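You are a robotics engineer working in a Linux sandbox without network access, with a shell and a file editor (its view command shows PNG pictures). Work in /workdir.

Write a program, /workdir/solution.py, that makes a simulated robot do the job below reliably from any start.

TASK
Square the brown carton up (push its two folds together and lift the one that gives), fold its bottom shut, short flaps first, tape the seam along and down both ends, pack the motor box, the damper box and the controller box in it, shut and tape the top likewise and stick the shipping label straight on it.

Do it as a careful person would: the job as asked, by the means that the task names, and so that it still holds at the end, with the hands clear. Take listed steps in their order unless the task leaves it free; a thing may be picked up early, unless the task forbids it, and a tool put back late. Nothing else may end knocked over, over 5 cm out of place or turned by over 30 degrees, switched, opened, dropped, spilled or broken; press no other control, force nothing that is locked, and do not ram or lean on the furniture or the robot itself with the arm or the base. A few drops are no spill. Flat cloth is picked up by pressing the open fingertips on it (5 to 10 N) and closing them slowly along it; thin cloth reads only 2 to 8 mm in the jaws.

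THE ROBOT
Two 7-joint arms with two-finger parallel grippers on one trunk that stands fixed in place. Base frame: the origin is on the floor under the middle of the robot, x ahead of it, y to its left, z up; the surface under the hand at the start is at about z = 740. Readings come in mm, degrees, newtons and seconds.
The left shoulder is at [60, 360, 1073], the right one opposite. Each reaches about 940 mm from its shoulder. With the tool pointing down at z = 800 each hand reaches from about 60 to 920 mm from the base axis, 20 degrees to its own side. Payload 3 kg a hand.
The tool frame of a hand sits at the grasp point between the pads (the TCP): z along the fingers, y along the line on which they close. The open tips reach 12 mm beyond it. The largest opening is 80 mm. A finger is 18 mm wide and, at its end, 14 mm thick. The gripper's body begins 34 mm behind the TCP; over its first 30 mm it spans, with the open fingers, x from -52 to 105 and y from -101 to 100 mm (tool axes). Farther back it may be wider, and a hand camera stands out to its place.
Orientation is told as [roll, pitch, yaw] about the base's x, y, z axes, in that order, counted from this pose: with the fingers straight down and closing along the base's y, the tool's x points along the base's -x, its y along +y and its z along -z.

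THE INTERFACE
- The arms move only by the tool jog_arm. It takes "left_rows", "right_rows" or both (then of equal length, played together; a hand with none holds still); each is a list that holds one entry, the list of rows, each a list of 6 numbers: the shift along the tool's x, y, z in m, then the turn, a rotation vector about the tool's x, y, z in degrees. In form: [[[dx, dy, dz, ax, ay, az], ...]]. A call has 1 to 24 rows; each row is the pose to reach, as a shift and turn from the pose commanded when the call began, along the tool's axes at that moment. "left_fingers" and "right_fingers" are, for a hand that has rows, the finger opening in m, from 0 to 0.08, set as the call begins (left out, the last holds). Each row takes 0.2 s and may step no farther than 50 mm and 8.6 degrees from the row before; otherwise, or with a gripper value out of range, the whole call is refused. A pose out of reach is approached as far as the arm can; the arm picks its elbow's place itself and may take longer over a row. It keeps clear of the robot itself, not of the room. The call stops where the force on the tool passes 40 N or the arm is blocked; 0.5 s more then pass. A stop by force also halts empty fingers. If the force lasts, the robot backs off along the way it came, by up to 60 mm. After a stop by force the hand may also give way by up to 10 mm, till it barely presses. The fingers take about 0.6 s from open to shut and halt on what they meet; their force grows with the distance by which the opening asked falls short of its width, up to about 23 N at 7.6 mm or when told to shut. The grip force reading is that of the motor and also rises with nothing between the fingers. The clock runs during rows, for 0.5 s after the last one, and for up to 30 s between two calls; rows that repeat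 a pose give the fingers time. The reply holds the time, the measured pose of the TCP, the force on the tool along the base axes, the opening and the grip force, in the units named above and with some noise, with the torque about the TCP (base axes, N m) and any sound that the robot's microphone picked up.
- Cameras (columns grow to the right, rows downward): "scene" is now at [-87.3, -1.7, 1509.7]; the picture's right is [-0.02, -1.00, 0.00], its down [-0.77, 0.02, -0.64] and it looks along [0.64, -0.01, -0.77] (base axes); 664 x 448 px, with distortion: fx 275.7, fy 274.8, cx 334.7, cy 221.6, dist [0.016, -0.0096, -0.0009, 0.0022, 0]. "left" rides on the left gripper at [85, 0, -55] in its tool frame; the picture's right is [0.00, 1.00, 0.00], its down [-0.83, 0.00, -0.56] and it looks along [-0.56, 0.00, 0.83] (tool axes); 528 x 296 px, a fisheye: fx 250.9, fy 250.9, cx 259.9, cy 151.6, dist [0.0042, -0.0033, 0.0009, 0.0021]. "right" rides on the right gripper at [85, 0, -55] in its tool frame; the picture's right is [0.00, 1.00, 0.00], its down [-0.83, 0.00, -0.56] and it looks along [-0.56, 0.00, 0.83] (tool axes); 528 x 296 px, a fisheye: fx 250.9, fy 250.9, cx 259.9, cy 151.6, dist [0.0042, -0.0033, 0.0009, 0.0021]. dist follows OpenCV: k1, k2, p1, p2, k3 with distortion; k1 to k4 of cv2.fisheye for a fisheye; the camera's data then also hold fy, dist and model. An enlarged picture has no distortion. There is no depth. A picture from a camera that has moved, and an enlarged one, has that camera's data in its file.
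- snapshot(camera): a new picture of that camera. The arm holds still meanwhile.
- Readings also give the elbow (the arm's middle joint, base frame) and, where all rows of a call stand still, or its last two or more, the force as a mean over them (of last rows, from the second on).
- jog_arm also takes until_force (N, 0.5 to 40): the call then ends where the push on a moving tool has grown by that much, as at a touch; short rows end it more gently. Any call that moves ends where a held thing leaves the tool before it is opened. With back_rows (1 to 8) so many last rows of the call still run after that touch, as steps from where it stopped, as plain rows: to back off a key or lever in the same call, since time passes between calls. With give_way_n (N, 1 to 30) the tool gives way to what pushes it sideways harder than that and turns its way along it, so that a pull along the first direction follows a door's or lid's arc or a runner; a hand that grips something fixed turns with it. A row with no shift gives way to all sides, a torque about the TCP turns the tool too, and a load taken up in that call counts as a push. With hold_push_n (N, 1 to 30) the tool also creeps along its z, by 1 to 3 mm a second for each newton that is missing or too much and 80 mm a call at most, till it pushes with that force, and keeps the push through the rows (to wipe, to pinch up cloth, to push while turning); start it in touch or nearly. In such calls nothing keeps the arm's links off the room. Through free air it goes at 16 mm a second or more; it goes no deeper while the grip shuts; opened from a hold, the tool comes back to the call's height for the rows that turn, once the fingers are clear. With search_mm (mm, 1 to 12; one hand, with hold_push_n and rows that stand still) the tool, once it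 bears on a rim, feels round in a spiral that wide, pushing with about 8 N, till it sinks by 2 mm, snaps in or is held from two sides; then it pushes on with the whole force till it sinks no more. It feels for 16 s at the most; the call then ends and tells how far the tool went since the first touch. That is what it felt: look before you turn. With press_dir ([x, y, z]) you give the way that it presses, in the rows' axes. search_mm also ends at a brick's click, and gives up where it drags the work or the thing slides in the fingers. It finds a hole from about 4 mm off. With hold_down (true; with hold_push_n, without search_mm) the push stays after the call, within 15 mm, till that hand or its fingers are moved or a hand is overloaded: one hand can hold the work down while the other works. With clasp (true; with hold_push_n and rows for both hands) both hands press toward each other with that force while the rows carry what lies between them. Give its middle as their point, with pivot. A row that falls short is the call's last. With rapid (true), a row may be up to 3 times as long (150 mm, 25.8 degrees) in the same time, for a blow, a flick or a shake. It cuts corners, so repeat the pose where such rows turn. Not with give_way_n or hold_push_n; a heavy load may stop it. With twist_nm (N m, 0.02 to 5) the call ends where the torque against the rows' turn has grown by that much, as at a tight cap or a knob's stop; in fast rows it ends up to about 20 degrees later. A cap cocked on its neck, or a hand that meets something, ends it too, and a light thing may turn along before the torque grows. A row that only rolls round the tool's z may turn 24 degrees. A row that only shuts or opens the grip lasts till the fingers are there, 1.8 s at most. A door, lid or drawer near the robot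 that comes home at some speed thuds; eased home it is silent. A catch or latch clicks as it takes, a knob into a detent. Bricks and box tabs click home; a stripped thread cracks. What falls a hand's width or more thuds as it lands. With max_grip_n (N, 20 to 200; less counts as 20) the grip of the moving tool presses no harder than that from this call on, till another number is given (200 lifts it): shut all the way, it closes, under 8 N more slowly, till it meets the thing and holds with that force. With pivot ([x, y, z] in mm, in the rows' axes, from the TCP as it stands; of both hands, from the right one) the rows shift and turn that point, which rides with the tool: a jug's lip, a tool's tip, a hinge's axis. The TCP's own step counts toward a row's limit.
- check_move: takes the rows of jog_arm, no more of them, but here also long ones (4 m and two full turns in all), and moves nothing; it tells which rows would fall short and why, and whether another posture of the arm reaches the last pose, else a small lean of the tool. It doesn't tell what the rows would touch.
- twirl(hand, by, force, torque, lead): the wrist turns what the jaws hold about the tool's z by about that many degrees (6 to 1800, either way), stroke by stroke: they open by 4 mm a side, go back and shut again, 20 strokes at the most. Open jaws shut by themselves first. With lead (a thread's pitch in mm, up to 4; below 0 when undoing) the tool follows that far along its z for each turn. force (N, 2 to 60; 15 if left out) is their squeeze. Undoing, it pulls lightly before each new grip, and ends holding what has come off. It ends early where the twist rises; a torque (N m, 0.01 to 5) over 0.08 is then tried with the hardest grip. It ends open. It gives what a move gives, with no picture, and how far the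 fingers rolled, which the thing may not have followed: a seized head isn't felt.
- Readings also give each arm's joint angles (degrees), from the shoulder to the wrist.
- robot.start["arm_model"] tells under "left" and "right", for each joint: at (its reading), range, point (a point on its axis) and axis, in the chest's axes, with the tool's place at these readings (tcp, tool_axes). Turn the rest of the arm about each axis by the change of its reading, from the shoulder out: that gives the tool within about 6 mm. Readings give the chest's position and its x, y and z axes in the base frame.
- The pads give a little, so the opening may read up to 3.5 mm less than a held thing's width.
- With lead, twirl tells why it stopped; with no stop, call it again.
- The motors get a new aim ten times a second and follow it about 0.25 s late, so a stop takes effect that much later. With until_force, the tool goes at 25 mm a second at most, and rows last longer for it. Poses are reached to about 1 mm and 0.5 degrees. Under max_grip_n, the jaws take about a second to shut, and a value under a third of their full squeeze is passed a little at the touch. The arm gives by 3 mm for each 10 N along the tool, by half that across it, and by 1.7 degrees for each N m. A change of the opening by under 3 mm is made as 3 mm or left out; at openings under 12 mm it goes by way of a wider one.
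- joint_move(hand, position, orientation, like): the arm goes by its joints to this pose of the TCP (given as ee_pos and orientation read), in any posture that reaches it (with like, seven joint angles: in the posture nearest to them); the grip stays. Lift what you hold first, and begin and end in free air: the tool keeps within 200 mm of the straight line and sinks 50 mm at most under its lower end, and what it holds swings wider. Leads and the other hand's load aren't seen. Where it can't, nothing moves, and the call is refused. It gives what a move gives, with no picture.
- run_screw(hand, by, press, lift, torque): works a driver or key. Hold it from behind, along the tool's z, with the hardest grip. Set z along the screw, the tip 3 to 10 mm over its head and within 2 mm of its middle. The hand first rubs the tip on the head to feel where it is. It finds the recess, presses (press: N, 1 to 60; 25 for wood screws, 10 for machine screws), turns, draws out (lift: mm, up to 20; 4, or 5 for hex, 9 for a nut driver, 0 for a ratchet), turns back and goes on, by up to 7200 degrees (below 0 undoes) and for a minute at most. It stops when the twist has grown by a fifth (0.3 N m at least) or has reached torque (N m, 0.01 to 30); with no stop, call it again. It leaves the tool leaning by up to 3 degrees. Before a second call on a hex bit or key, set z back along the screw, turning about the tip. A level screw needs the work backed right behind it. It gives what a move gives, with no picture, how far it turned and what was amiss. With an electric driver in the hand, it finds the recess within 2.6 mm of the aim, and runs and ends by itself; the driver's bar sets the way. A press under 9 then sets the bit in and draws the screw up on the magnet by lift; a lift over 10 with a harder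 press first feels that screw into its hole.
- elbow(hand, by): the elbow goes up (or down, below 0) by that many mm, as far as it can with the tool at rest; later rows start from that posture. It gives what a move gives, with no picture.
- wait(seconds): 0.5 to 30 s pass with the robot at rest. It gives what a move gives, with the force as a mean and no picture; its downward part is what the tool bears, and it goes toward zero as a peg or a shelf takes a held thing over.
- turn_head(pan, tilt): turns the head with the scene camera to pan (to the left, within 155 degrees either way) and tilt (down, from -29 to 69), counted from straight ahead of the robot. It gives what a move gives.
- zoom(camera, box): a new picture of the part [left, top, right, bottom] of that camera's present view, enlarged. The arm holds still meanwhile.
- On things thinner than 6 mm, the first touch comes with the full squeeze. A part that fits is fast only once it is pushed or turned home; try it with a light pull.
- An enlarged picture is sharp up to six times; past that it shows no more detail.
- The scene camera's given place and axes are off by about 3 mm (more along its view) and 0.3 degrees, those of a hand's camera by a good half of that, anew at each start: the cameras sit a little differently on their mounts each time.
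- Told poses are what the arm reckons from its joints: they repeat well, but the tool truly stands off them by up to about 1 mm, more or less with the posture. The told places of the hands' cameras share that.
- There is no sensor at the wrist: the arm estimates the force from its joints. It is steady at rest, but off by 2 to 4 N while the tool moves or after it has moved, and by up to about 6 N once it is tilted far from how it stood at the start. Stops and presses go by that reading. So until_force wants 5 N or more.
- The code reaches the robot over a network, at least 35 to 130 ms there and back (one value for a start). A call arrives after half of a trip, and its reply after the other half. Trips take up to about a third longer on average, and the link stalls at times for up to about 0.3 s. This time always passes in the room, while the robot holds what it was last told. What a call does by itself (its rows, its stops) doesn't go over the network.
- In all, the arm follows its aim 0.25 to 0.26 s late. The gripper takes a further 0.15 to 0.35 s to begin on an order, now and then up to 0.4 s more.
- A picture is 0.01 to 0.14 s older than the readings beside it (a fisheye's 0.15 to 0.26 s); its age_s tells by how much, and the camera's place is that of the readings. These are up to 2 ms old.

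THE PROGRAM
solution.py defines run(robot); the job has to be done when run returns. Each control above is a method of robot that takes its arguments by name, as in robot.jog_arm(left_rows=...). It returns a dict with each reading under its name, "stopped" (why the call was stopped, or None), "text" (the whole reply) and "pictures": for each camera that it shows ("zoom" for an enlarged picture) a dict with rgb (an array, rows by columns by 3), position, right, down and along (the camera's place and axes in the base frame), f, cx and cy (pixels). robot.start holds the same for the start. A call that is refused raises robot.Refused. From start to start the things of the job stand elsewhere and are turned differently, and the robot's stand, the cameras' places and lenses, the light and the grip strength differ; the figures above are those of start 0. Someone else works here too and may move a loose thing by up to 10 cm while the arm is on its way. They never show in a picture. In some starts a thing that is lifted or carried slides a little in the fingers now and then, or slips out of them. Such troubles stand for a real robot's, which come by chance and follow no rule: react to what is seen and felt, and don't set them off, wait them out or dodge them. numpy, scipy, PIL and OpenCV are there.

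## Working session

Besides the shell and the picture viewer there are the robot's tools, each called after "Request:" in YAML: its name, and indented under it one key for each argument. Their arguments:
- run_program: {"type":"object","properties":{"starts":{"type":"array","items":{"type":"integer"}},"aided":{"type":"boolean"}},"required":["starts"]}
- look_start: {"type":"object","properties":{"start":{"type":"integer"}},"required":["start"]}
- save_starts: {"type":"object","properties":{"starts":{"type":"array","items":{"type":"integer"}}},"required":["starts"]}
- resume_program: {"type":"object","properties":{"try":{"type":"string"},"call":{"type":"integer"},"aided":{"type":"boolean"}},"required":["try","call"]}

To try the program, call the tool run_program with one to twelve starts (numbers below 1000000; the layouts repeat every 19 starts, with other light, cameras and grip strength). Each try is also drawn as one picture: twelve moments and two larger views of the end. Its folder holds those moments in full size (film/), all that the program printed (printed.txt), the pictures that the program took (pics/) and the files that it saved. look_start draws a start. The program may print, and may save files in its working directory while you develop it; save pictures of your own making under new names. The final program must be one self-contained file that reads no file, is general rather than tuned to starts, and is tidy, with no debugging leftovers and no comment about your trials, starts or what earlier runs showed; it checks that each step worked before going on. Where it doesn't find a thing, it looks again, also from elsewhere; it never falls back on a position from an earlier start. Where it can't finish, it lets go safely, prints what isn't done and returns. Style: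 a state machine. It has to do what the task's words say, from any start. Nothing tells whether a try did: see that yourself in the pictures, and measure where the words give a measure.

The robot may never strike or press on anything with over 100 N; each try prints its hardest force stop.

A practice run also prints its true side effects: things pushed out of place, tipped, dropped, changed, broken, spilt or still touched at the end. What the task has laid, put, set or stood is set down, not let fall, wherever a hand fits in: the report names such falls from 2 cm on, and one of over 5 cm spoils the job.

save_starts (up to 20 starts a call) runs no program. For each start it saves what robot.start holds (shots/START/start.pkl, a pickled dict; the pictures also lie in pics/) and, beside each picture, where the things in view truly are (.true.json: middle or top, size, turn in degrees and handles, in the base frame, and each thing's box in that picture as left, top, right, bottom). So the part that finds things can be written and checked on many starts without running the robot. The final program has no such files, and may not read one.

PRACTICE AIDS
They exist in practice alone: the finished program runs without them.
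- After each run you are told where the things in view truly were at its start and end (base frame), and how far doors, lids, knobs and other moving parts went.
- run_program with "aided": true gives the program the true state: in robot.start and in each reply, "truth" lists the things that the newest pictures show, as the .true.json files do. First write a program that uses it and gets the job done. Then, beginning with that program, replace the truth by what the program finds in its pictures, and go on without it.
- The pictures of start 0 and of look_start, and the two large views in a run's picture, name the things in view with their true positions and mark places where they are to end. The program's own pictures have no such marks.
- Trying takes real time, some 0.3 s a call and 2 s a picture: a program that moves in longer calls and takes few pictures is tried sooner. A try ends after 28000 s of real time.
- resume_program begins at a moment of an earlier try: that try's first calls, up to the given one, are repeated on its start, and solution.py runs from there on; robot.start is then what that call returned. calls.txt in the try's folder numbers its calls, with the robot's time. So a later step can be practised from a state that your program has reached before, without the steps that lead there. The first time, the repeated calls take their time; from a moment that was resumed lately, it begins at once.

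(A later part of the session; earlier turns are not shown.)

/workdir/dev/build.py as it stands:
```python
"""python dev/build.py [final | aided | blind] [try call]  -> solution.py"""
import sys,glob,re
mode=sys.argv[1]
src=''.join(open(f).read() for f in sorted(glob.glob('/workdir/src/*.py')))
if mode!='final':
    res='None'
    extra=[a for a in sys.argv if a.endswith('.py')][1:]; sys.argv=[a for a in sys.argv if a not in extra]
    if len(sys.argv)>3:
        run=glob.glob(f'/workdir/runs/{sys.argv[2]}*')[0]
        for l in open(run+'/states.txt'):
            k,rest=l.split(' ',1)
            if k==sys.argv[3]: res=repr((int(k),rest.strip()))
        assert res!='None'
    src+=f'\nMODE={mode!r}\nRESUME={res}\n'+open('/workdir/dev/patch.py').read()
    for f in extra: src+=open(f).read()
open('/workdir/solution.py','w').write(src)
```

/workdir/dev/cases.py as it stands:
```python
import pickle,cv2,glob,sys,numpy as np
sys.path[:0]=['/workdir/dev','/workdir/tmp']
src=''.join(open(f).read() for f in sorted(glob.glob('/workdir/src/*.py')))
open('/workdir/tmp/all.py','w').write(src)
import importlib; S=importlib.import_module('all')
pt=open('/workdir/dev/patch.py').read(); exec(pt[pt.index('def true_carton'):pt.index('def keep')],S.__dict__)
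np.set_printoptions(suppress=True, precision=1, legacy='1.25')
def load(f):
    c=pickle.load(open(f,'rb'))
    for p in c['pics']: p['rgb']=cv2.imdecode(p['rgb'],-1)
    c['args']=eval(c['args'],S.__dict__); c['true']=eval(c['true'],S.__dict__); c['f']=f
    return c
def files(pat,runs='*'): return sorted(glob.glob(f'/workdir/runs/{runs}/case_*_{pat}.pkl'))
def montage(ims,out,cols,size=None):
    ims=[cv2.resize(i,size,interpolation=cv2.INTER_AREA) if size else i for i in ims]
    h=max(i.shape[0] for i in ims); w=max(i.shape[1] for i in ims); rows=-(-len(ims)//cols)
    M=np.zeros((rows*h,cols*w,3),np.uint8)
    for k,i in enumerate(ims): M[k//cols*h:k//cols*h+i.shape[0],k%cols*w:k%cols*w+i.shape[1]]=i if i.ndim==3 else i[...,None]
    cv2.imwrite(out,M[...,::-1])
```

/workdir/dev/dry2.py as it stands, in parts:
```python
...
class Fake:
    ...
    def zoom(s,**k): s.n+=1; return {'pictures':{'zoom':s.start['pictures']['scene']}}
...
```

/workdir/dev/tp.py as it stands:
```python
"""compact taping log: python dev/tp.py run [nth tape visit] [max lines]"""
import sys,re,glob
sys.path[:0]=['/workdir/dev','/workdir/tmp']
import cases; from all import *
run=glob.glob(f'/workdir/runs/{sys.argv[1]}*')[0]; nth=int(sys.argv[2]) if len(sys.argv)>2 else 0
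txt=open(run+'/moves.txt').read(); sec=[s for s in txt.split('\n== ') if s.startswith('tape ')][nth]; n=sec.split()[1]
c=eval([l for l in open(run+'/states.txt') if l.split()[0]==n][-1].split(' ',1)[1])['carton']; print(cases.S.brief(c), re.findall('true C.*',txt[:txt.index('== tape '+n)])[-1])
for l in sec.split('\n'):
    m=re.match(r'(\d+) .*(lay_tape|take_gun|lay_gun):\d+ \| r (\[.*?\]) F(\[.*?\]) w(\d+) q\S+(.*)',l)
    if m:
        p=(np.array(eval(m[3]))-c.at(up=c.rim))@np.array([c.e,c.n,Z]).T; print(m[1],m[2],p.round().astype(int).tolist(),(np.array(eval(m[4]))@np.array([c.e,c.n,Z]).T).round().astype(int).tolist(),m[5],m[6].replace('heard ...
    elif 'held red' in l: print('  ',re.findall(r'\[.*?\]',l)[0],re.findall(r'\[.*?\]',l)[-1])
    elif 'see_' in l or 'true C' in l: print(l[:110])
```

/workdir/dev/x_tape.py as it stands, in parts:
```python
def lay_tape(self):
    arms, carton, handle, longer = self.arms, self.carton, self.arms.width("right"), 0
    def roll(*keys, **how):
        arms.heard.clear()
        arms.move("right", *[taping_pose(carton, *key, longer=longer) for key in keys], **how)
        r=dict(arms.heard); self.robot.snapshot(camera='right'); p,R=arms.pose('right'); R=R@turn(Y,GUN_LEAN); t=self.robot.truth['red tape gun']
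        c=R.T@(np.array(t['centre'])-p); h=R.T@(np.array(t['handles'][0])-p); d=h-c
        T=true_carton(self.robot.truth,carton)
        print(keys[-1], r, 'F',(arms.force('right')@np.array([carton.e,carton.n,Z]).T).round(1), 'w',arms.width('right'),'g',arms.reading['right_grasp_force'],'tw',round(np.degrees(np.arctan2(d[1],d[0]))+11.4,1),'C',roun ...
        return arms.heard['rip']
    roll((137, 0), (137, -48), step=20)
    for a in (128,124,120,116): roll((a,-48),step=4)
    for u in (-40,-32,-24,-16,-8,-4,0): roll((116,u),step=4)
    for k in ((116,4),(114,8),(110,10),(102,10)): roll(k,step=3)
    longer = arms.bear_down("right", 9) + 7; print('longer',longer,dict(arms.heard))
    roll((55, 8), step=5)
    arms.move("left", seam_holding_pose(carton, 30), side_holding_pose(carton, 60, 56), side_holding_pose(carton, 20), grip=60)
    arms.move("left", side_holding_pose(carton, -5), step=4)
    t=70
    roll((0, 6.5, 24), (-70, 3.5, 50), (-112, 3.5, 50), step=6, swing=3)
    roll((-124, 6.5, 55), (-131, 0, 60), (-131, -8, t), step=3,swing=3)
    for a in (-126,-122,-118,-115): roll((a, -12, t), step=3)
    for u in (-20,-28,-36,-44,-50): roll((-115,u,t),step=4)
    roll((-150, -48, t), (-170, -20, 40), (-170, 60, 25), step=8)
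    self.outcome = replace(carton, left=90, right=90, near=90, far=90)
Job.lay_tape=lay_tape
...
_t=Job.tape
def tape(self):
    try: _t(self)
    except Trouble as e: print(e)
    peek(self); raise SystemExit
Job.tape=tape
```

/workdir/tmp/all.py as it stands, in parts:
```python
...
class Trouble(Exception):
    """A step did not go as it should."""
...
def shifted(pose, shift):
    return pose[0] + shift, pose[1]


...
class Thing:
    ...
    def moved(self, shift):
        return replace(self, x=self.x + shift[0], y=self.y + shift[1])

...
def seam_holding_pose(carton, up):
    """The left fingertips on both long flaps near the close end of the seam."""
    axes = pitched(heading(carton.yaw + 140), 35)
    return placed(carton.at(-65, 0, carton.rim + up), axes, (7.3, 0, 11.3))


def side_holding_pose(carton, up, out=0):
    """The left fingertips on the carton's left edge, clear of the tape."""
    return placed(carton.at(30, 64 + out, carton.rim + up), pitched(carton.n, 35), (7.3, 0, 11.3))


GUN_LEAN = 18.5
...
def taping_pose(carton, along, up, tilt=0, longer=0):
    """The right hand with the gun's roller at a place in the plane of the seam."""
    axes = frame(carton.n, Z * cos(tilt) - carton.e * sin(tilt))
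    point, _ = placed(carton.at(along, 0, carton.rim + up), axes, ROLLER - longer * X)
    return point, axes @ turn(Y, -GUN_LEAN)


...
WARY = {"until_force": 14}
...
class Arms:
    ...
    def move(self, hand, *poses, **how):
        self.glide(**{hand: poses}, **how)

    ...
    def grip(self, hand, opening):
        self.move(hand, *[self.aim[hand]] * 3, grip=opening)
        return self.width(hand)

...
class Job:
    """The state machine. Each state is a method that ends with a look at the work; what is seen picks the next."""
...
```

Request:
resume_program:
  try: "086_start62"
  call: 162
  aided: true

```text
start 62: the program ran to its end; ended at 467 s after 97 calls; force stops 0; side effects: none; picture: runs/088_start62/film.png
truly, at the start (base frame, mm): brown carton middle [605.0, -264.0, 742.0], turned -85.0 degrees; motor box middle [489.0, -48.0, 765.0], turned 121.0 degrees; brown carton inside top [561.0, -268.0, 818.0], turned -85.0 degrees; damper box middle [478.0, 47.0, 757.0], turned 40.0 degrees; controller box middle [583.0, 98.0, 755.0], turned 84.0 degrees; shipping label middle [697.0, -33.0, 815.0], turned -106.0 degrees; landing cloth middle [545.0, 239.0, 760.0], its own corners [[571.0, 339.0, 741.0], [606.0, 260.0, 756.0], [576.0, 188.0, 782.0], [428.0, 276.0, 741.0]], 23% lying open; brown carton back bottom flap middle [529.0, -421.0, 751.0], turned to 0.0 degrees (shut 90.0, open 0.0); brown carton front bottom flap middle [517.0, -272.0, 742.0], turned to 0.0 degrees (shut 90.0, open 0.0); brown carton left bottom flap middle [518.0, -236.0, 748.0], turned to 0.0 degrees (shut 90.0, open 0.0); label feeder middle [723.0, -40.0, 777.0], turned -106.0 degrees; brown carton back wall middle [618.0, -414.0,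 751.0], turned to 178.0 degrees (shut 90.0, open 0.0); brown carton left wall middle [603.0, -229.0, 748.0], turned to 2.0 degrees (shut 90.0, open 0.0); brown carton back top flap middle [706.0, -406.0, 751.0], turned to 0.0 degrees (shut 90.0, open 0.0); brown carton front top flap middle [694.0, -257.0, 742.0], turned to 0.0 degrees (shut 90.0, open 0.0); brown carton left top flap middle [687.0, -222.0, 748.0], turned to 0.0 degrees (shut 90.0, open 0.0)
truly, at the end (base frame, mm): brown carton middle [577.0, -353.0, 866.0], turned 26.0 degrees; motor box middle [460.0, -573.0, 765.0], turned 44.0 degrees; brown carton inside top [543.0, -284.0, 911.0], turned 26.0 degrees; damper box middle [774.0, -572.0, 757.0], turned -45.0 degrees; controller box middle [583.0, 98.0, 755.0], turned 84.0 degrees; shipping label middle [697.0, -33.0, 815.0], turned -106.0 degrees; brown carton right bottom flap middle [612.0, -249.0, 913.0], turned to 90.0 degrees (shut 90.0, open 0.0); brown carton right wall middle [647.0, -234.0, 866.0], turned to 87.4 degrees (shut 90.0, open 0.0); brown carton front bottom flap middle [560.0, -319.0, 917.0], turned to 90.2 degrees (shut 90.0, open 0.0); brown carton back bottom flap middle [532.0, -247.0, 917.0], turned to 90.3 degrees (shut 90.0, open 0.0); brown carton back wall middle [515.0, -212.0, 866.0], turned to 92.6 degrees (shut 90.0, open 0.0); brown carton left bottom flap middle [480.0, -317.0, 909.0], turned to 96.7 degrees (shut 90.0, open 0.0); brown carton right top flap middle [647.0, -234.0, 782.0], turned to -0.0 degrees (shut 90.0, open 0.0); brown carton front top flap middle [577.0, -353.0, 778.0], turned to 1.0 degrees (shut 90.0, open 0.0); brown carton left wall middle [446.0, -332.0, 866.0], turned to 87.4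 degrees (shut 90.0, open 0.0); brown carton back top flap middle [516.0, -213.0, 778.0], turned to 1.7 degrees (shut 90.0, open 0.0)
truly, parts that move: brown carton back bottom flap turns from 90 (shut) to 0 (open) degrees: 0 at the start, 0 to 90.3 on the way, 90.3 at the end; brown carton front bottom flap turns from 90 (shut) to 0 (open) degrees: 0 at the start, 0 to 90.3 on the way, 90.2 at the end; brown carton left bottom flap turns from 90 (shut) to 0 (open) degrees: 0 at the start, 0 to 96.7 on the way, 96.7 at the end; brown carton back wall turns from 90 (shut) to 0 (open) degrees: 178 at the start, 92.6 to 178 on the way, 92.6 at the end; brown carton left wall turns from 90 (shut) to 0 (open) degrees: 2 at the start, 2 to 87.4 on the way, 87.4 at the end; brown carton back top flap turns from 90 (shut) to 0 (open) degrees: 0 at the start, 0 to 3.8 on the way, 1.7 at the end; brown carton front top flap turns from 90 (shut) to 0 (open) degrees: 0 at the start, -2.2 to 1.5 on the way, 1 at the end; brown carton left top flap turns from 90 (shut) to 0 (open) degrees: 0 at the start, 0 to 0 on the way, 0 at the end
(137, -48) {} F [ 1.5 -0.1 -2.4] w 22.0 g 22.0 tw 0.9 C -2.6 90
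(128, -48) {} F [ 1.9 -0.1 -3.2] w 22.0 g 21.7 tw 1.0 C -2.6 90
(124, -48) {} F [ 2.6 -0.6 -3.4] w 22.0 g 22.1 tw 1.1 C -2.6 90
(120, -48) {} F [ 5.2 -2.  -3.1] w 22.0 g 21.8 tw 0.4 C -2.6 90
(116, -48) {'rip': 1} F [ 6.8 -0.4 -2.8] w 22.0 g 22.1 tw -0.2 C -2.6 90
(116, -40) {} F [ 6.4 -1.8 -4.5] w 22.0 g 21.9 tw -0.0 C -2.6 90
(116, -32) {} F [ 5.4 -1.1 -4.8] w 22.4 g 22.4 tw -0.3 C -2.6 90
(116, -24) {} F [ 4.7 -1.6 -5. ] w 22.4 g 22.2 tw -0.3 C -2.6 90
(116, -16) {} F [ 5.1 -0.7 -1.9] w 22.4 g 22.5 tw -0.1 C -2.6 90
(116, -8) {} F [ 5.  -0.3 -4.4] w 22.4 g 21.9 tw -0.4 C -2.6 90
(116, -4) {} F [ 6.2  0.2 -4.5] w 22.4 g 21.9 tw -0.0 C -3.1 90
(116, 0) {} F [ 5.7 -1.3 -3.1] w 22.4 g 21.7 tw -0.2 C -2.6 90
(116, 4) {} F [ 3.5 -0.8 -2.5] w 22.4 g 22.2 tw -0.4 C -2.6 90
(114, 8) {} F [ 3.  -0.2 -3.6] w 22.0 g 22.2 tw -0.4 C -2.6 90
(110, 10) {'snap': 1, 'rip': 1} F [ 5.1 -1.4 -0.6] w 22.0 g 22.1 tw -0.8 C -3.1 90
(102, 10) {} F [ 3.7 -1.   3.8] w 22.0 g 21.7 tw 0.5 C -3.1 90
longer 7.980000000000046 {}
(55, 8) {'rip': 1} F [ 3.5 -0.9 -4.5] w 22.0 g 22.1 tw 0.7 C -3.1 90
(-112, 3.5, 50) {'rip': 8} F [ 1.  -0.5  5.2] w 22.4 g 21.9 tw -1.4 C -2.9 90
(-131, -8, 70) {} F [ 1.2 -1.1 -3.3] w 22.0 g 22.7 tw 0.9 C -2.6 90
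(-126, -12, 70) {} F [ 0.7  1.2 -1. ] w 22.0 g 21.7 tw 1.0 C -3.1 90
(-122, -12, 70) {} F [ 0.8 -0.8 -2.3] w 22.0 g 21.8 tw 1.0 C -2.6 90
(-118, -12, 70) {'rip': 1} F [-1.7 -0.2 -2. ] w 22.0 g 21.8 tw 1.6 C -2.6 90
(-115, -12, 70) {} F [-3.4 -1.2 -3.4] w 22.4 g 21.4 tw 2.1 C -2.6 90
(-115, -20, 70) {'rip': 1} F [-3.3 -0.3 -1.6] w 22.4 g 21.8 tw 2.2 C -2.6 90
(-115, -28, 70) {} F [-3.   1.1 -2.1] w 22.4 g 22.2 tw 2.2 C -2.4 90
(-115, -36, 70) {'rip': 1} F [-3.1  1.4 -1.2] w 22.4 g 22.1 tw 2.1 C -2.4 90
(-115, -44, 70) {} F [-1.9  1.8 -1.7] w 22.4 g 22.1 tw 2.1 C -2.4 90
(-115, -50, 70) {} F [-2.1 -0.7 -1.1] w 22.4 g 22.6 tw 2.7 C -2.4 90
(-170, 60, 25) {'snap': 1} F [ 1.  -1.3 -4.4] w 22.4 g 22.2 tw 2.5 C -2.4 90
peek 259
calls 259 real 117
```

```bash
cd /workdir && ls runs/088_start62/pics | tail -6; python - <<'E'
import sys; sys.path.insert(0,'dev'); import cases,glob,cv2,numpy as np
f=sorted(glob.glob('runs/088_start62/pics/*zoom.png'))[-4:]
cases.montage([cv2.imread(g)[...,::-1] for g in f[-1:]+f[-2:-1]],'tmp/m.png',2,(600,520))
E
```

```text
292_zoom.json
292_zoom.png
296_zoom.json
296_zoom.png
298_zoom.json
298_zoom.png
```

View /workdir/tmp/m.png

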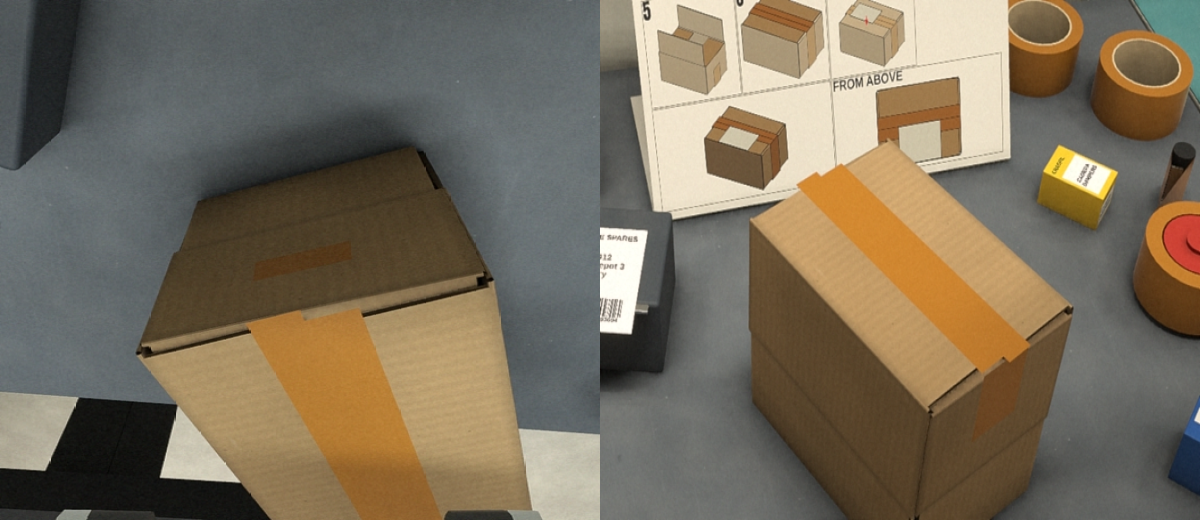

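```bash
cd /workdir && python - <<'E'
import sys; sys.path.insert(0,'dev'); from ed import *
s=open('dev/x_tape.py').read()
i=s.index("    roll((137, 0)"); j=s.index("    self.outcome")
s=s[:i]+'''    for a,b,step,t in ((116,116,4.5,0),(112,112,4.5,0),(108,108,4.5,0),(104,104,4.5,0),(114,104,4.5,0),(112,98,4.5,0),(114,104,9,0),(112,108,4.5,8),(112,108,4.5,-12)):
        arms.move('right',*[taping_pose(carton,*k) for k in((137,60,0),(137,0,t),(137,-48,t))],step=25)
        print(a,b,step,t,end=' '); roll((a,-48,t),(b,-8,t),step=step)
        arms.move('right',*[taping_pose(carton,*k) for k in((137,-8,t),(137,100,0))],step=15)
    arms.move("left", seam_holding_pose(carton, 30), side_holding_pose(carton, 60, 56), side_holding_pose(carton, 20), grip=60)
    arms.move('right',taping_pose(carton,0,60),step=15)
'''+s[j:]
open('dev/x_tape2.py','w').write(s)
E
python dev/build.py blind 086_start62 162 dev/x_tape2.py
```

```text
(no output)
```

Request:
resume_program:
  try: "086_start62"
  call: 162
  aided: true

```text
start 62: the program ran to its end; ended at 476 s after 67 calls; force stops 0; side effects: none; picture: runs/089_start62/film.png
truly, at the start (base frame, mm): brown carton middle [605.0, -264.0, 742.0], turned -85.0 degrees; motor box middle [489.0, -48.0, 765.0], turned 121.0 degrees; brown carton inside top [561.0, -268.0, 818.0], turned -85.0 degrees; damper box middle [478.0, 47.0, 757.0], turned 40.0 degrees; controller box middle [583.0, 98.0, 755.0], turned 84.0 degrees; shipping label middle [697.0, -33.0, 815.0], turned -106.0 degrees; landing cloth middle [545.0, 239.0, 760.0], its own corners [[571.0, 339.0, 741.0], [606.0, 260.0, 756.0], [576.0, 188.0, 782.0], [428.0, 276.0, 741.0]], 23% lying open; brown carton back bottom flap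 middle [529.0, -421.0, 751.0], turned to 0.0 degrees (shut 90.0, open 0.0); brown carton front bottom flap middle [517.0, -272.0, 742.0], turned to 0.0 degrees (shut 90.0, open 0.0); brown carton left bottom flap middle [518.0, -236.0, 748.0], turned to 0.0 degrees (shut 90.0, open 0.0); label feeder middle [723.0, -40.0, 777.0], turned -106.0 degrees; brown carton back wall middle [618.0, -414.0, 751.0], turned to 178.0 degrees (shut 90.0, open 0.0); brown carton left wall middle [603.0, -229.0, 748.0], turned to 2.0 degrees (shut 90.0, open 0.0); brown carton back top flap middle [706.0, -406.0, 751.0], turned to 0.0 degrees (shut 90.0, open 0.0); brown carton front top flap middle [694.0, -257.0, 742.0], turned to 0.0 degrees (shut 90.0, open 0.0); brown carton left top flap middle [687.0, -222.0, 748.0], turned to 0.0 degrees (shut 90.0, open 0.0)
truly, at the end (base frame, mm): brown carton middle [544.0, -344.0, 866.0], turned 10.0 degrees; motor box middle [460.0, -573.0, 765.0], turned 44.0 degrees; brown carton inside top [531.0, -268.0, 911.0], turned 10.0 degrees; damper box middle [774.0, -572.0, 757.0], turned -45.0 degrees; controller box middle [583.0, 98.0, 755.0], turned 84.0 degrees; shipping label middle [697.0, -33.0, 815.0], turned -106.0 degrees; brown carton right bottom flap middle [607.0, -254.0, 914.0], turned to 89.3 degrees (shut 90.0, open 0.0); brown carton right wall middle [644.0, -249.0, 866.0], turned to 87.4 degrees (shut 90.0, open 0.0); brown carton front bottom flap middle [539.0, -314.0, 940.0], turned to 53.1 degrees (shut 90.0, open 0.0); brown carton back bottom flap middle [530.0, -221.0, 940.0], turned to 53.3 degrees (shut 90.0, open 0.0); brown carton back wall middle [525.0, -191.0, 866.0], turned to 92.6 degrees (shut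 90.0, open 0.0); brown carton left bottom flap middle [462.0, -281.0, 909.0], turned to 96.3 degrees (shut 90.0, open 0.0); brown carton right top flap middle [644.0, -249.0, 782.0], turned to -0.0 degrees (shut 90.0, open 0.0); brown carton left wall middle [424.0, -286.0, 866.0], turned to 87.4 degrees (shut 90.0, open 0.0); brown carton front top flap middle [544.0, -342.0, 778.0], turned to 1.9 degrees (shut 90.0, open 0.0); carton leaflet middle [936.0, -311.0, 873.0], turned -89.0 degrees
truly, parts that move: brown carton back bottom flap turns from 90 (shut) to 0 (open) degrees: 0 at the start, 0 to 90.3 on the way, 53.3 at the end; brown carton front bottom flap turns from 90 (shut) to 0 (open) degrees: 0 at the start, 0 to 90 on the way, 53.1 at the end; brown carton left bottom flap turns from 90 (shut) to 0 (open) degrees: 0 at the start, 0 to 96.7 on the way, 96.3 at the end; brown carton back wall turns from 90 (shut) to 0 (open) degrees: 178 at the start, 92.6 to 178 on the way, 92.6 at the end; brown carton left wall turns from 90 (shut) to 0 (open) degrees: 2 at the start, 2 to 87.4 on the way, 87.4 at the end; brown carton back top flap turns from 90 (shut) to 0 (open) degrees: 0 at the start, 0 to 3.9 on the way, 0.6 at the end; brown carton front top flap turns from 90 (shut) to 0 (open) degrees: 0 at the start, -2.3 to 3.2 on the way, 1.9 at the end; brown carton left top flap turns from 90 (shut) to 0 (open) degrees: 0 at the start, 0 to 0 on the way, 0 at the end
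116 116 4.5 0 (116, -8, 0) {'rip': 1} F [ 5.8 -1.7 -4.9] w 22.4 g 21.9 tw -0.6 C -2.6 90
112 112 4.5 0 (112, -8, 0) {'rip': 1} F [ 4.9 -0.9 -3.8] w 22.8 g 22.1 tw -1.2 C -2.6 90
108 108 4.5 0 (108, -8, 0) {'rip': 2} F [ 4.1 -1.2 -3.7] w 23.1 g 21.7 tw -2.8 C -2.6 90
104 104 4.5 0 (104, -8, 0) {'rip': 2} F [ 6.1 -1.9 -3.8] w 23.4 g 21.6 tw -3.7 C -2.6 90
114 104 4.5 0 (104, -8, 0) {'rip': 1} F [ 5.4 -0.9 -3.8] w 23.4 g 22.3 tw -3.4 C -2.6 90
112 98 4.5 0 (98, -8, 0) {} F [ 7.4 -0.4 -4.2] w 23.8 g 21.8 tw -4.8 C -3.1 90
114 104 9 0 (104, -8, 0) {} F [ 5.8  0.2 -3.6] w 23.1 g 21.6 tw -3.1 C -3.1 90
112 108 4.5 8 (108, -8, 8) {} F [ 6.3 -1.6 -5.4] w 22.8 g 21.9 tw -1.7 C -3.1 90
112 108 4.5 -12 (108, -8, -12) {} F [ 7.5 -0.5 -4.1] w 23.1 g 22.4 tw -3.3 C -3.1 90
the tape has gaps
peek 229
calls 229 real 144
```

```bash
cd /workdir && python dev/tp.py 086_start62 1 | grep -o "^[0-9]* lay_tape \[[^]]*\]\|!![a-z, ]*" | tr '\n' ' '; echo; grep -c "" runs/089_start62/moves.txt; grep "heard" runs/089_start62/moves.txt | sed 's/|.*!!//' | tr '\n' ';'; python - <<'E'
import sys; sys.path.insert(0,'dev'); import cases,glob,cv2,numpy as np
f=sorted(glob.glob('runs/089_start62/pics/*zoom.png'))[-4:]
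cases.montage([cv2.imread(g)[...,::-1] for g in f[-1:]],'tmp/m.png',2,(600,520))
E
```

```text
246 lay_tape [169, -1, 137] 248 lay_tape [148, 0, 181] !! rip    250 lay_tape [134, -1, 200] 252 lay_tape [133, 0, 196] !! snap, rip    254 lay_tape [87, 0, 196] !! rip    258 lay_tape [-53, 0, 189] !! rip, rip, rip !! rip, rip, rip, rip !! rip, rip    262 lay_tape [-242, 0, 131] 264 lay_tape [-239, 0, 94] 266 lay_tape [-251, 1, 132] 268 lay_tape [-234, 0, 95] 270 lay_tape [-250, 0, 133] 272 lay_tape [-227, 0, 227] !! snap    
56
179 373.6 jog tape:2062 lay_tape:2051  heard: rip;181 376.3 jog tape:2062 lay_tape:2052  heard: snap;183 381.9 jog tape:2062 lay_tape:2051  heard: rip;185 384.7 jog tape:2062 lay_tape:2052  heard: snap;187 390.5 jog tape:2062 lay_tape:2051  heard: rip, rip;189 393.3 jog tape:2062 lay_tape:2052  heard: snap;191 399.3 jog tape:2062 lay_tape:2051  heard: rip, rip;193 402.3 jog tape:2062 lay_tape:2052  heard: snap;195 408.1 jog tape:2062 lay_tape:2051  heard: rip;197 411.0 jog tape:2062 lay_tape:2052  heard: snap;
```

View /workdir/tmp/m.png

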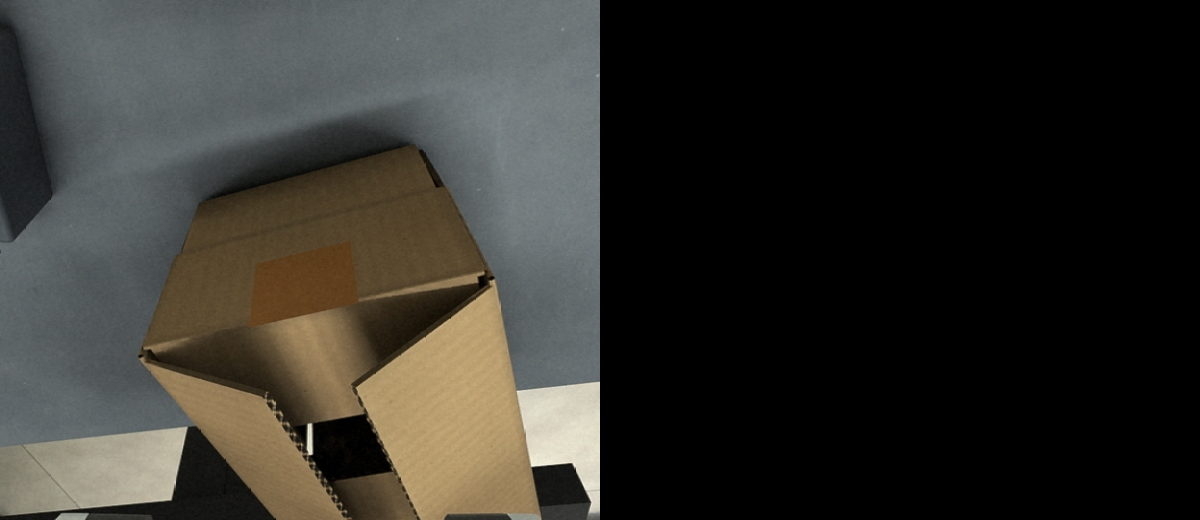

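```bash
cd /workdir && for r in 086_start74 086_start62 083_start62; do for i in 0 1 2 3; do python dev/tp.py $r $i 2>/dev/null| grep -o "^[0-9]* lay_tape \[[-0-9]*\|!![a-z, ]*" | sed 's/[0-9]* lay_tape \[//; s/rip/r/g; s/[, ]//g' | tr '\n' ' '; echo; done; done; grep -v snapshot runs/089_start62/moves.txt | sed -n 12,45p | cut -c1-150
```

```text
169 148 !!r 133 134 !!snapr 87 !!r -54 !!rrr !!rrrr !!r -244 -241 -252 -237 -252 -232 !!snap 
170 149 !!r 134 134 !!snapr 87 !!r -54 !!rrr !!rrrr !!r -243 -241 -253 -235 -251 -228 !!snap 
170 149 170 145 !!r 134 134 !!snapr 88 !!r -54 !!rrr !!rrrr !!r -244 -241 -252 -236 -252 -232 !!snap 
169 149 169 145 !!r 135 135 !!snapr 88 !!r -54 !!rrr !!rrrr !!r -244 -241 -252 -236 -252 -231 !!snap 
167 149 !!r 134 134 !!snapr 87 !!r -55 !!rrr !!rrrr !!r -245 -241 -253 -236 -252 -232 !!snap 
169 148 !!r 134 133 !!snapr 87 !!r -53 !!rrr !!rrrr !!rr -242 -239 -251 -234 -250 -227 !!snap 
169 149 !!r 134 134 !!r 88 !!r -52 !!rrr !!rrrr !!r -242 -240 -251 -234 -251 -227 !!snap 
169 149 !!r 134 134 !!snapr 87 !!r -54 !!rrr !!rrr !!rr -242 -239 -252 -235 -251 -227 !!snap 
169 149 169 144 169 140 !!rr 135 !!r 135 87 !!r -53 !!rrr !!rrrr !!r -242 -239 -250 -234 -250 -227 !!snap 
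168 149 168 144 !!r 133 134 !!r 86 !!r -52 !!rrr !!rrrr !!rr -240 -237 -249 -232 -249 -226 !!snap 
169 150 169 145 169 140 !!rr 134 !!r 133 87 !!r -52 !!rrr !!rrrr !!r -240 -237 -249 -232 -249 -226 !!snap 
169 149 !!r 134 135 !!snapr 88 !!r -51 !!rrr !!rrrr !!r -238 !!r -235 -246 -230 -246 -225 !!snap 
175 359.0 jog tape:2062 take_gun:1752 | r [572,-680,769] F[1,2,0] w22 q[-70,44,32,120,-32,12,-27]
176 364.4 jog tape:2062 use_gun:1738 | r [620,-473,1091] F[2,-1,-4] w22 q[-57,40,52,77,5,109,34]
177 368.2 jog tape:2062 use_gun:1738 | r [713,-203,1138] F[3,1,-3] w22 q[-33,52,53,65,30,98,77]
178 370.2 jog tape:2062 lay_tape:2050 | r [701,-210,1056] F[3,-1,-2] w22 q[-35,53,50,74,29,93,68]
179 373.6 jog tape:2062 lay_tape:2051 | r [684,-219,1095] F[6,1,-5] w22 q[-40,48,53,79,31,93,68] !! heard: rip
181 376.3 jog tape:2062 lay_tape:2052 | r [701,-210,1204] F[2,0,-4] w22 q[-34,48,54,62,33,102,81] !! heard: snap
182 378.3 jog tape:2062 lay_tape:2050 | r [701,-210,1055] F[2,1,-4] w22 q[-35,53,50,74,29,93,68]
183 381.9 jog tape:2062 lay_tape:2051 | r [680,-221,1095] F[5,1,-4] w23 q[-40,47,53,80,31,93,68] !! heard: rip
185 384.7 jog tape:2062 lay_tape:2052 | r [701,-209,1203] F[2,0,-3] w22 q[-34,48,54,62,33,102,81] !! heard: snap
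186 386.7 jog tape:2062 lay_tape:2050 | r [701,-209,1055] F[1,1,-3] w22 q[-35,53,50,74,28,93,68]
187 390.5 jog tape:2062 lay_tape:2051 | r [676,-222,1096] F[4,1,-4] w23 q[-41,47,54,82,31,93,68] !! heard: rip, rip
189 393.3 jog tape:2062 lay_tape:2052 | r [701,-209,1203] F[3,1,-3] w22 q[-34,48,54,62,33,102,81] !! heard: snap
190 395.3 jog tape:2062 lay_tape:2050 | r [701,-209,1055] F[2,0,-1] w22 q[-35,53,50,74,28,93,69]
191 399.3 jog tape:2062 lay_tape:2051 | r [673,-224,1095] F[6,1,-4] w23 q[-42,46,54,83,31,93,67] !! heard: rip, rip
193 402.3 jog tape:2062 lay_tape:2052 | r [701,-210,1202] F[3,0,-3] w22 q[-34,48,54,62,33,102,81] !! heard: snap
194 404.3 jog tape:2062 lay_tape:2050 | r [701,-209,1055] F[1,0,-2] w22 q[-35,53,50,74,28,93,68]
195 408.1 jog tape:2062 lay_tape:2051 | r [673,-224,1095] F[5,2,-4] w23 q[-42,46,54,83,31,93,67] !! heard: rip
197 411.0 jog tape:2062 lay_tape:2052 | r [701,-209,1203] F[1,0,-2] w22 q[-34,48,54,62,33,102,81] !! heard: snap
198 413.0 jog tape:2062 lay_tape:2050 | r [701,-209,1055] F[3,0,-2] w22 q[-35,53,50,74,28,93,69]
199 416.9 jog tape:2062 lay_tape:2051 | r [668,-227,1094] F[7,3,-4] w24 q[-43,45,54,84,31,93,66]
201 419.8 jog tape:2062 lay_tape:2052 | r [701,-209,1202] F[1,1,-4] w22 q[-34,48,54,62,32,102,81]
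202 421.8 jog tape:2062 lay_tape:2050 | r [701,-209,1054] F[2,1,-2] w22 q[-35,53,50,74,28,93,68]
203 424.0 jog tape:2062 lay_tape:2051 | r [673,-224,1094] F[5,3,-4] w23 q[-42,46,54,82,31,93,67]
205 426.9 jog tape:2062 lay_tape:2052 | r [701,-209,1202] F[2,0,-4] w22 q[-34,48,54,62,32,102,81]
206 429.0 jog tape:2062 lay_tape:2050 | r [678,-221,1057] F[1,0,-2] w22 q[-42,48,53,85,30,89,58]
207 432.6 jog tape:2062 lay_tape:2051 | r [653,-234,1098] F[6,1,-5] w23 q[-48,42,57,90,33,90,57]
209 435.3 jog tape:2062 lay_tape:2052 | r [701,-209,1202] F[3,1,-4] w22 q[-34,48,54,63,32,102,81]
210 437.5 jog tape:2062 lay_tape:2050 | r [735,-192,1044] F[2,1,-3] w22 q[-22,64,45,51,26,103,84]
211 441.1 jog tape:2062 lay_tape:2051 | r [710,-205,1084] F[7,3,-4] w23 q[-30,56,50,64,27,100,83]
213 444.1 jog tape:2062 lay_tape:2052 | r [701,-209,1202] F[2,0,-3] w22 q[-34,48,54,62,33,102,81]
214 446.9 jog tape:2062 lay_tape:2053 | l [547,-214,951] F[1,3,4] w60 q[25,36,26,103,-16,11,-7]
215 449.5 jog tape:2062 lay_tape:2054 | r [579,-271,1162] F[4,-1,-3] w22 q[-61,26,60,100,41,102,62]
216 451.6 jog tape:2062 use_gun:1741 | l [521,-161,1050] F[0,1,2] w60 q[10,19,40,115,-5,16,-14]
217 452.8 jog tape:2062 lay_gun:1792 | r [580,-272,1223] F[2,0,-3] w22 q[-63,24,63,95,43,106,68]
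```

```bash
cd /workdir && python - <<'E'
import sys; sys.path.insert(0,'dev'); import cases,glob,cv2,numpy as np
f=sorted(glob.glob('runs/089_start62/pics/*right.png'))[-9:]
print(f)
cases.montage([cv2.imread(g)[...,::-1] for g in f[::2]+f[5:6]],'tmp/m.png',3)
E
```

```text
['runs/089_start62/pics/215_right.png', 'runs/089_start62/pics/219_right.png', 'runs/089_start62/pics/223_right.png', 'runs/089_start62/pics/228_right.png', 'runs/089_start62/pics/232_right.png', 'runs/089_start62/pics/237_right.png', 'runs/089_start62/pics/241_right.png', 'runs/089_start62/pics/245_right.png', 'runs/089_start62/pics/250_right.png']
```

View /workdir/tmp/m.png

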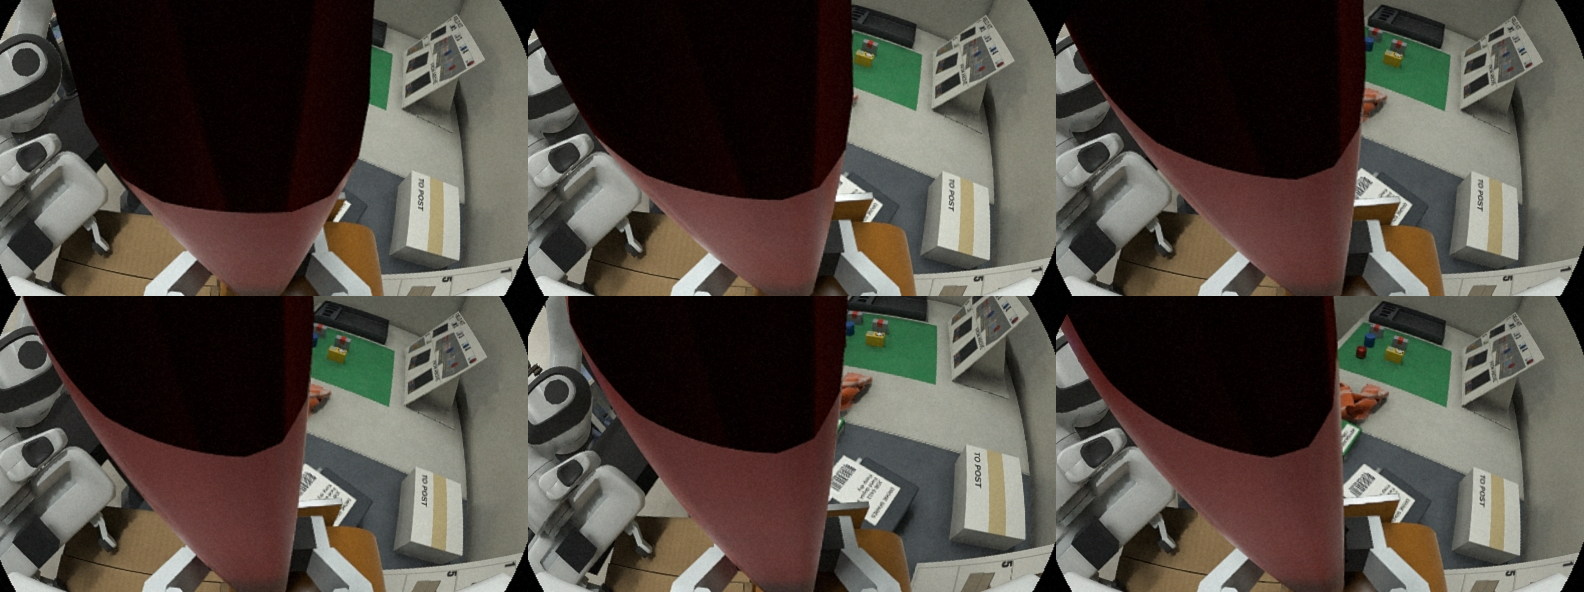

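```bash
cd /workdir && cat > dev/x_tape3.py <<'E'
GRIP=-30
ROLLER=np.array([-141.5+GRIP,-32,0])
_gg=gun_grip
def gun_grip(gun,along=GRIP,lean=GUN_LEAN): return _gg(gun,along,lean)
def take_gun(self, gun):
    pushed = gun.moved(6 * gun.e)
    self.arms.move("right", shifted(gun_grip(gun,-44), 45 * Z), grip=46)
    self.arms.move("right", gun_grip(gun,-44), step=10, mode=WARY)
    self.arms.grip("right",28)
    self.arms.move("right", *[gun_grip(pushed)] * 2, step=3)
    if not 17 < self.arms.grip("right", 0) < 27:
        raise Trouble("the tape gun is not in the hand")
    return gun_grip(pushed)
Job.take_gun=take_gun
E
python - <<'E'
s=open('/workdir/dev/x_tape.py').read()
s=s.replace("'tw',","'c',c.round(0),'tw',").replace("for a in (128,124,120,116)","for a in (124,120,116,113)").replace("roll((116,u),step=4)","roll((113,u),step=4)").replace("(-40,-32,-24,-16,-8,-4,0)","(-36,-24,-12,-4)").replace("((116,4),(114,8),(110,10),(102,10))","((115,4),(113,8),(110,10),(102,10))").replace("(-20,-28,-36,-44,-50)","(-24,-36,-50)")
open('/workdir/dev/x_tape3.py','a').write(s)
E
python dev/build.py blind 086_start62 162 dev/x_tape3.py
```

```text
(no output)
```

Request:
resume_program:
  try: "086_start62"
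  call: 162
  aided: true

```text
start 62: the program ran to its end; ended at 464 s after 88 calls; force stops 0; side effects: none; picture: runs/090_start62/film.png
truly, at the start (base frame, mm): brown carton middle [605.0, -264.0, 742.0], turned -85.0 degrees; motor box middle [489.0, -48.0, 765.0], turned 121.0 degrees; brown carton inside top [561.0, -268.0, 818.0], turned -85.0 degrees; damper box middle [478.0, 47.0, 757.0], turned 40.0 degrees; controller box middle [583.0, 98.0, 755.0], turned 84.0 degrees; shipping label middle [697.0, -33.0, 815.0], turned -106.0 degrees; landing cloth middle [545.0, 239.0, 760.0], its own corners [[571.0, 339.0, 741.0], [606.0, 260.0, 756.0], [576.0, 188.0, 782.0], [428.0, 276.0, 741.0]], 23% lying open; brown carton back bottom flap middle [529.0, -421.0, 751.0], turned to 0.0 degrees (shut 90.0, open 0.0); brown carton front bottom flap middle [517.0, -272.0, 742.0], turned to 0.0 degrees (shut 90.0, open 0.0); brown carton left bottom flap middle [518.0, -236.0, 748.0], turned to 0.0 degrees (shut 90.0, open 0.0); label feeder middle [723.0, -40.0, 777.0], turned -106.0 degrees; brown carton back wall middle [618.0, -414.0, 751.0], turned to 178.0 degrees (shut 90.0, open 0.0); brown carton left wall middle [603.0, -229.0, 748.0], turned to 2.0 degrees (shut 90.0, open 0.0); brown carton back top flap middle [706.0, -406.0, 751.0], turned to 0.0 degrees (shut 90.0, open 0.0); brown carton front top flap middle [694.0, -257.0, 742.0], turned to 0.0 degrees (shut 90.0, open 0.0); brown carton left top flap middle [687.0, -222.0, 748.0], turned to 0.0 degrees (shut 90.0, open 0.0)
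truly, at the end (base frame, mm): brown carton middle [577.0, -353.0, 866.0], turned 26.0 degrees; motor box middle [460.0, -573.0, 765.0], turned 44.0 degrees; brown carton inside top [543.0, -284.0, 911.0], turned 26.0 degrees; damper box middle [774.0, -572.0, 757.0], turned -45.0 degrees; controller box middle [583.0, 98.0, 755.0], turned 84.0 degrees; shipping label middle [697.0, -33.0, 815.0], turned -106.0 degrees; brown carton right bottom flap middle [612.0, -249.0, 913.0], turned to 90.0 degrees (shut 90.0, open 0.0); brown carton right wall middle [647.0, -233.0, 866.0], turned to 87.4 degrees (shut 90.0, open 0.0); brown carton front bottom flap middle [560.0, -318.0, 917.0], turned to 90.2 degrees (shut 90.0, open 0.0); brown carton back bottom flap middle [532.0, -246.0, 917.0], turned to 90.3 degrees (shut 90.0, open 0.0); brown carton back wall middle [515.0, -212.0, 866.0], turned to 92.6 degrees (shut 90.0, open 0.0); brown carton left bottom flap middle [480.0, -316.0, 909.0], turned to 96.7 degrees (shut 90.0, open 0.0); brown carton right top flap middle [647.0, -233.0, 782.0], turned to -0.0 degrees (shut 90.0, open 0.0); brown carton front top flap middle [577.0, -352.0, 778.0], turned to 0.5 degrees (shut 90.0, open 0.0); brown carton left wall middle [446.0, -332.0, 866.0], turned to 87.4 degrees (shut 90.0, open 0.0); brown carton back top flap middle [516.0, -213.0, 778.0], turned to 1.5 degrees (shut 90.0, open 0.0)
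truly, parts that move: brown carton back bottom flap turns from 90 (shut) to 0 (open) degrees: 0 at the start, 0 to 90.3 on the way, 90.3 at the end; brown carton front bottom flap turns from 90 (shut) to 0 (open) degrees: 0 at the start, 0 to 90.3 on the way, 90.2 at the end; brown carton left bottom flap turns from 90 (shut) to 0 (open) degrees: 0 at the start, 0 to 96.7 on the way, 96.7 at the end; brown carton back wall turns from 90 (shut) to 0 (open) degrees: 178 at the start, 92.6 to 178 on the way, 92.6 at the end; brown carton left wall turns from 90 (shut) to 0 (open) degrees: 2 at the start, 2 to 87.4 on the way, 87.4 at the end; brown carton back top flap turns from 90 (shut) to 0 (open) degrees: 0 at the start, 0 to 3.9 on the way, 1.5 at the end; brown carton front top flap turns from 90 (shut) to 0 (open) degrees: 0 at the start, -2.3 to 1.5 on the way, 0.5 at the end; brown carton left top flap turns from 90 (shut) to 0 (open) degrees: 0 at the start, 0 to 0 on the way, 0 at the end
(137, -48) {} F [ 2.3  0.1 -2.4] w 22.0 g 22.6 c [-29.  17.  -1.] tw 0.8 C -2.6 90
(124, -48) {} F [ 3.2 -0.7 -3.6] w 22.0 g 21.9 c [-30.  18.  -0.] tw 0.4 C -2.6 90
(120, -48) {} F [ 6.4 -1.2 -2.3] w 22.0 g 21.8 c [-29.  17.   0.] tw 0.8 C -2.6 90
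(116, -48) {'rip': 1} F [ 7.1 -0.2 -3. ] w 22.0 g 21.5 c [-29.  17.   0.] tw 0.0 C -2.6 90
(113, -48) {} F [ 8.3 -0.4 -2.9] w 22.4 g 22.3 c [-30.  18.   0.] tw -1.1 C -2.6 90
(113, -36) {'rip': 1} F [ 5.9 -1.3 -4.1] w 22.4 g 21.7 c [-29.  18.  -0.] tw -0.5 C -2.6 90
(113, -24) {} F [ 5.9 -0.5 -3.6] w 22.4 g 21.4 c [-29.  19.  -1.] tw -1.1 C -2.6 90
(113, -12) {'rip': 1} F [ 6.  -1.4 -4.1] w 22.4 g 21.5 c [-30.  18.  -0.] tw -0.9 C -3.1 90
(113, -4) {} F [ 6.4 -1.3 -4.4] w 22.4 g 22.1 c [-29.  19.  -0.] tw -1.1 C -3.1 90
(115, 4) {} F [ 3.2 -1.3 -2. ] w 22.4 g 21.8 c [-30.  18.  -1.] tw -0.7 C -2.6 90
(113, 8) {} F [ 3.6 -1.3 -2.8] w 22.4 g 21.6 c [-30.  18.  -0.] tw -0.9 C -2.6 90
(110, 10) {} F [ 4.9 -0.9 -0.2] w 22.4 g 22.1 c [-30.  18.   0.] tw -0.6 C -3.1 90
(102, 10) {'rip': 1} F [ 8.1 -1.4  6.5] w 22.4 g 22.2 c [-29.  18.  -0.] tw -1.0 C -3.1 90
longer 8.880000000000136 {'rip': 1}
(55, 8) {'rip': 1} F [ 2.2 -0.1 -3.3] w 22.0 g 21.9 c [-30.  18.  -1.] tw 0.8 C -3.1 90
(-112, 3.5, 50) {'rip': 6} F [2.7 0.2 2.2] w 22.4 g 22.3 c [-29.  19.   0.] tw -1.2 C -2.6 90
(-131, -8, 70) {} F [ 1.1  0.8 -2.4] w 22.0 g 22.4 c [-30.  17.  -0.] tw 0.9 C -2.6 90
(-126, -12, 70) {} F [ 1.3  0.5 -1.6] w 22.0 g 22.0 c [-30.  18.   0.] tw 0.6 C -2.6 90
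(-122, -12, 70) {} F [ 1.3  0.5 -2.4] w 22.0 g 22.4 c [-30.  18.  -0.] tw 0.5 C -2.6 90
(-118, -12, 70) {} F [-2.8 -0.4 -1.1] w 22.0 g 22.2 c [-30.  17.  -1.] tw 1.2 C -2.6 90
(-115, -12, 70) {'rip': 1} F [-4.9  0.3 -1.2] w 22.4 g 22.0 c [-31.  17.  -0.] tw 2.2 C -2.9 90
(-115, -24, 70) {'rip': 1} F [-3.1  0.6 -1.4] w 22.4 g 21.7 c [-30.  16.  -0.] tw 3.0 C -2.9 90
(-115, -36, 70) {'rip': 1} F [-3.7  1.  -1.2] w 22.4 g 22.4 c [-30.  16.  -0.] tw 2.9 C -2.6 90
(-115, -50, 70) {} F [-3.3 -0.3 -1.7] w 22.4 g 22.3 c [-30.  17.  -0.] tw 2.4 C -2.6 90
(-170, 60, 25) {'snap': 1} F [ 1.6 -1.6 -3.2] w 22.4 g 22.1 c [-31.  16.  -1.] tw 2.8 C -2.6 90
peek 250
calls 250 real 121
```

```bash
cd /workdir && python - <<'E'
s=open('/workdir/dev/x_tape3.py').read()
i=s.index("    roll((137, 0)"); j=s.index("    self.outcome")
s=s[:i]+'''    for t in (0,15):
        arms.move('right',*[taping_pose(carton,*k) for k in((137,60,0),(137,0,t),(137,-48,t))],step=25)
        for a in (126,120,116,112,108,104): roll((a,-48,t),step=3)
        roll((104,-28,t),step=4.5); roll((104,-6,t),step=4.5)
        arms.move('right',*[taping_pose(carton,*k) for k in((137,-8,t),(137,100,0))],step=15)
    raise SystemExit
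'''+s[j:]
s=s.replace("_t(self)","_t(self)").replace("    raise SystemExit\n    self","    peek2(self); raise SystemExit\n    self")+'''
def peek2(self): pass
'''
open('/workdir/dev/x_tape4.py','w').write(s)
E
python dev/build.py blind 086_start62 162 dev/x_tape4.py
```

```text
(no output)
```

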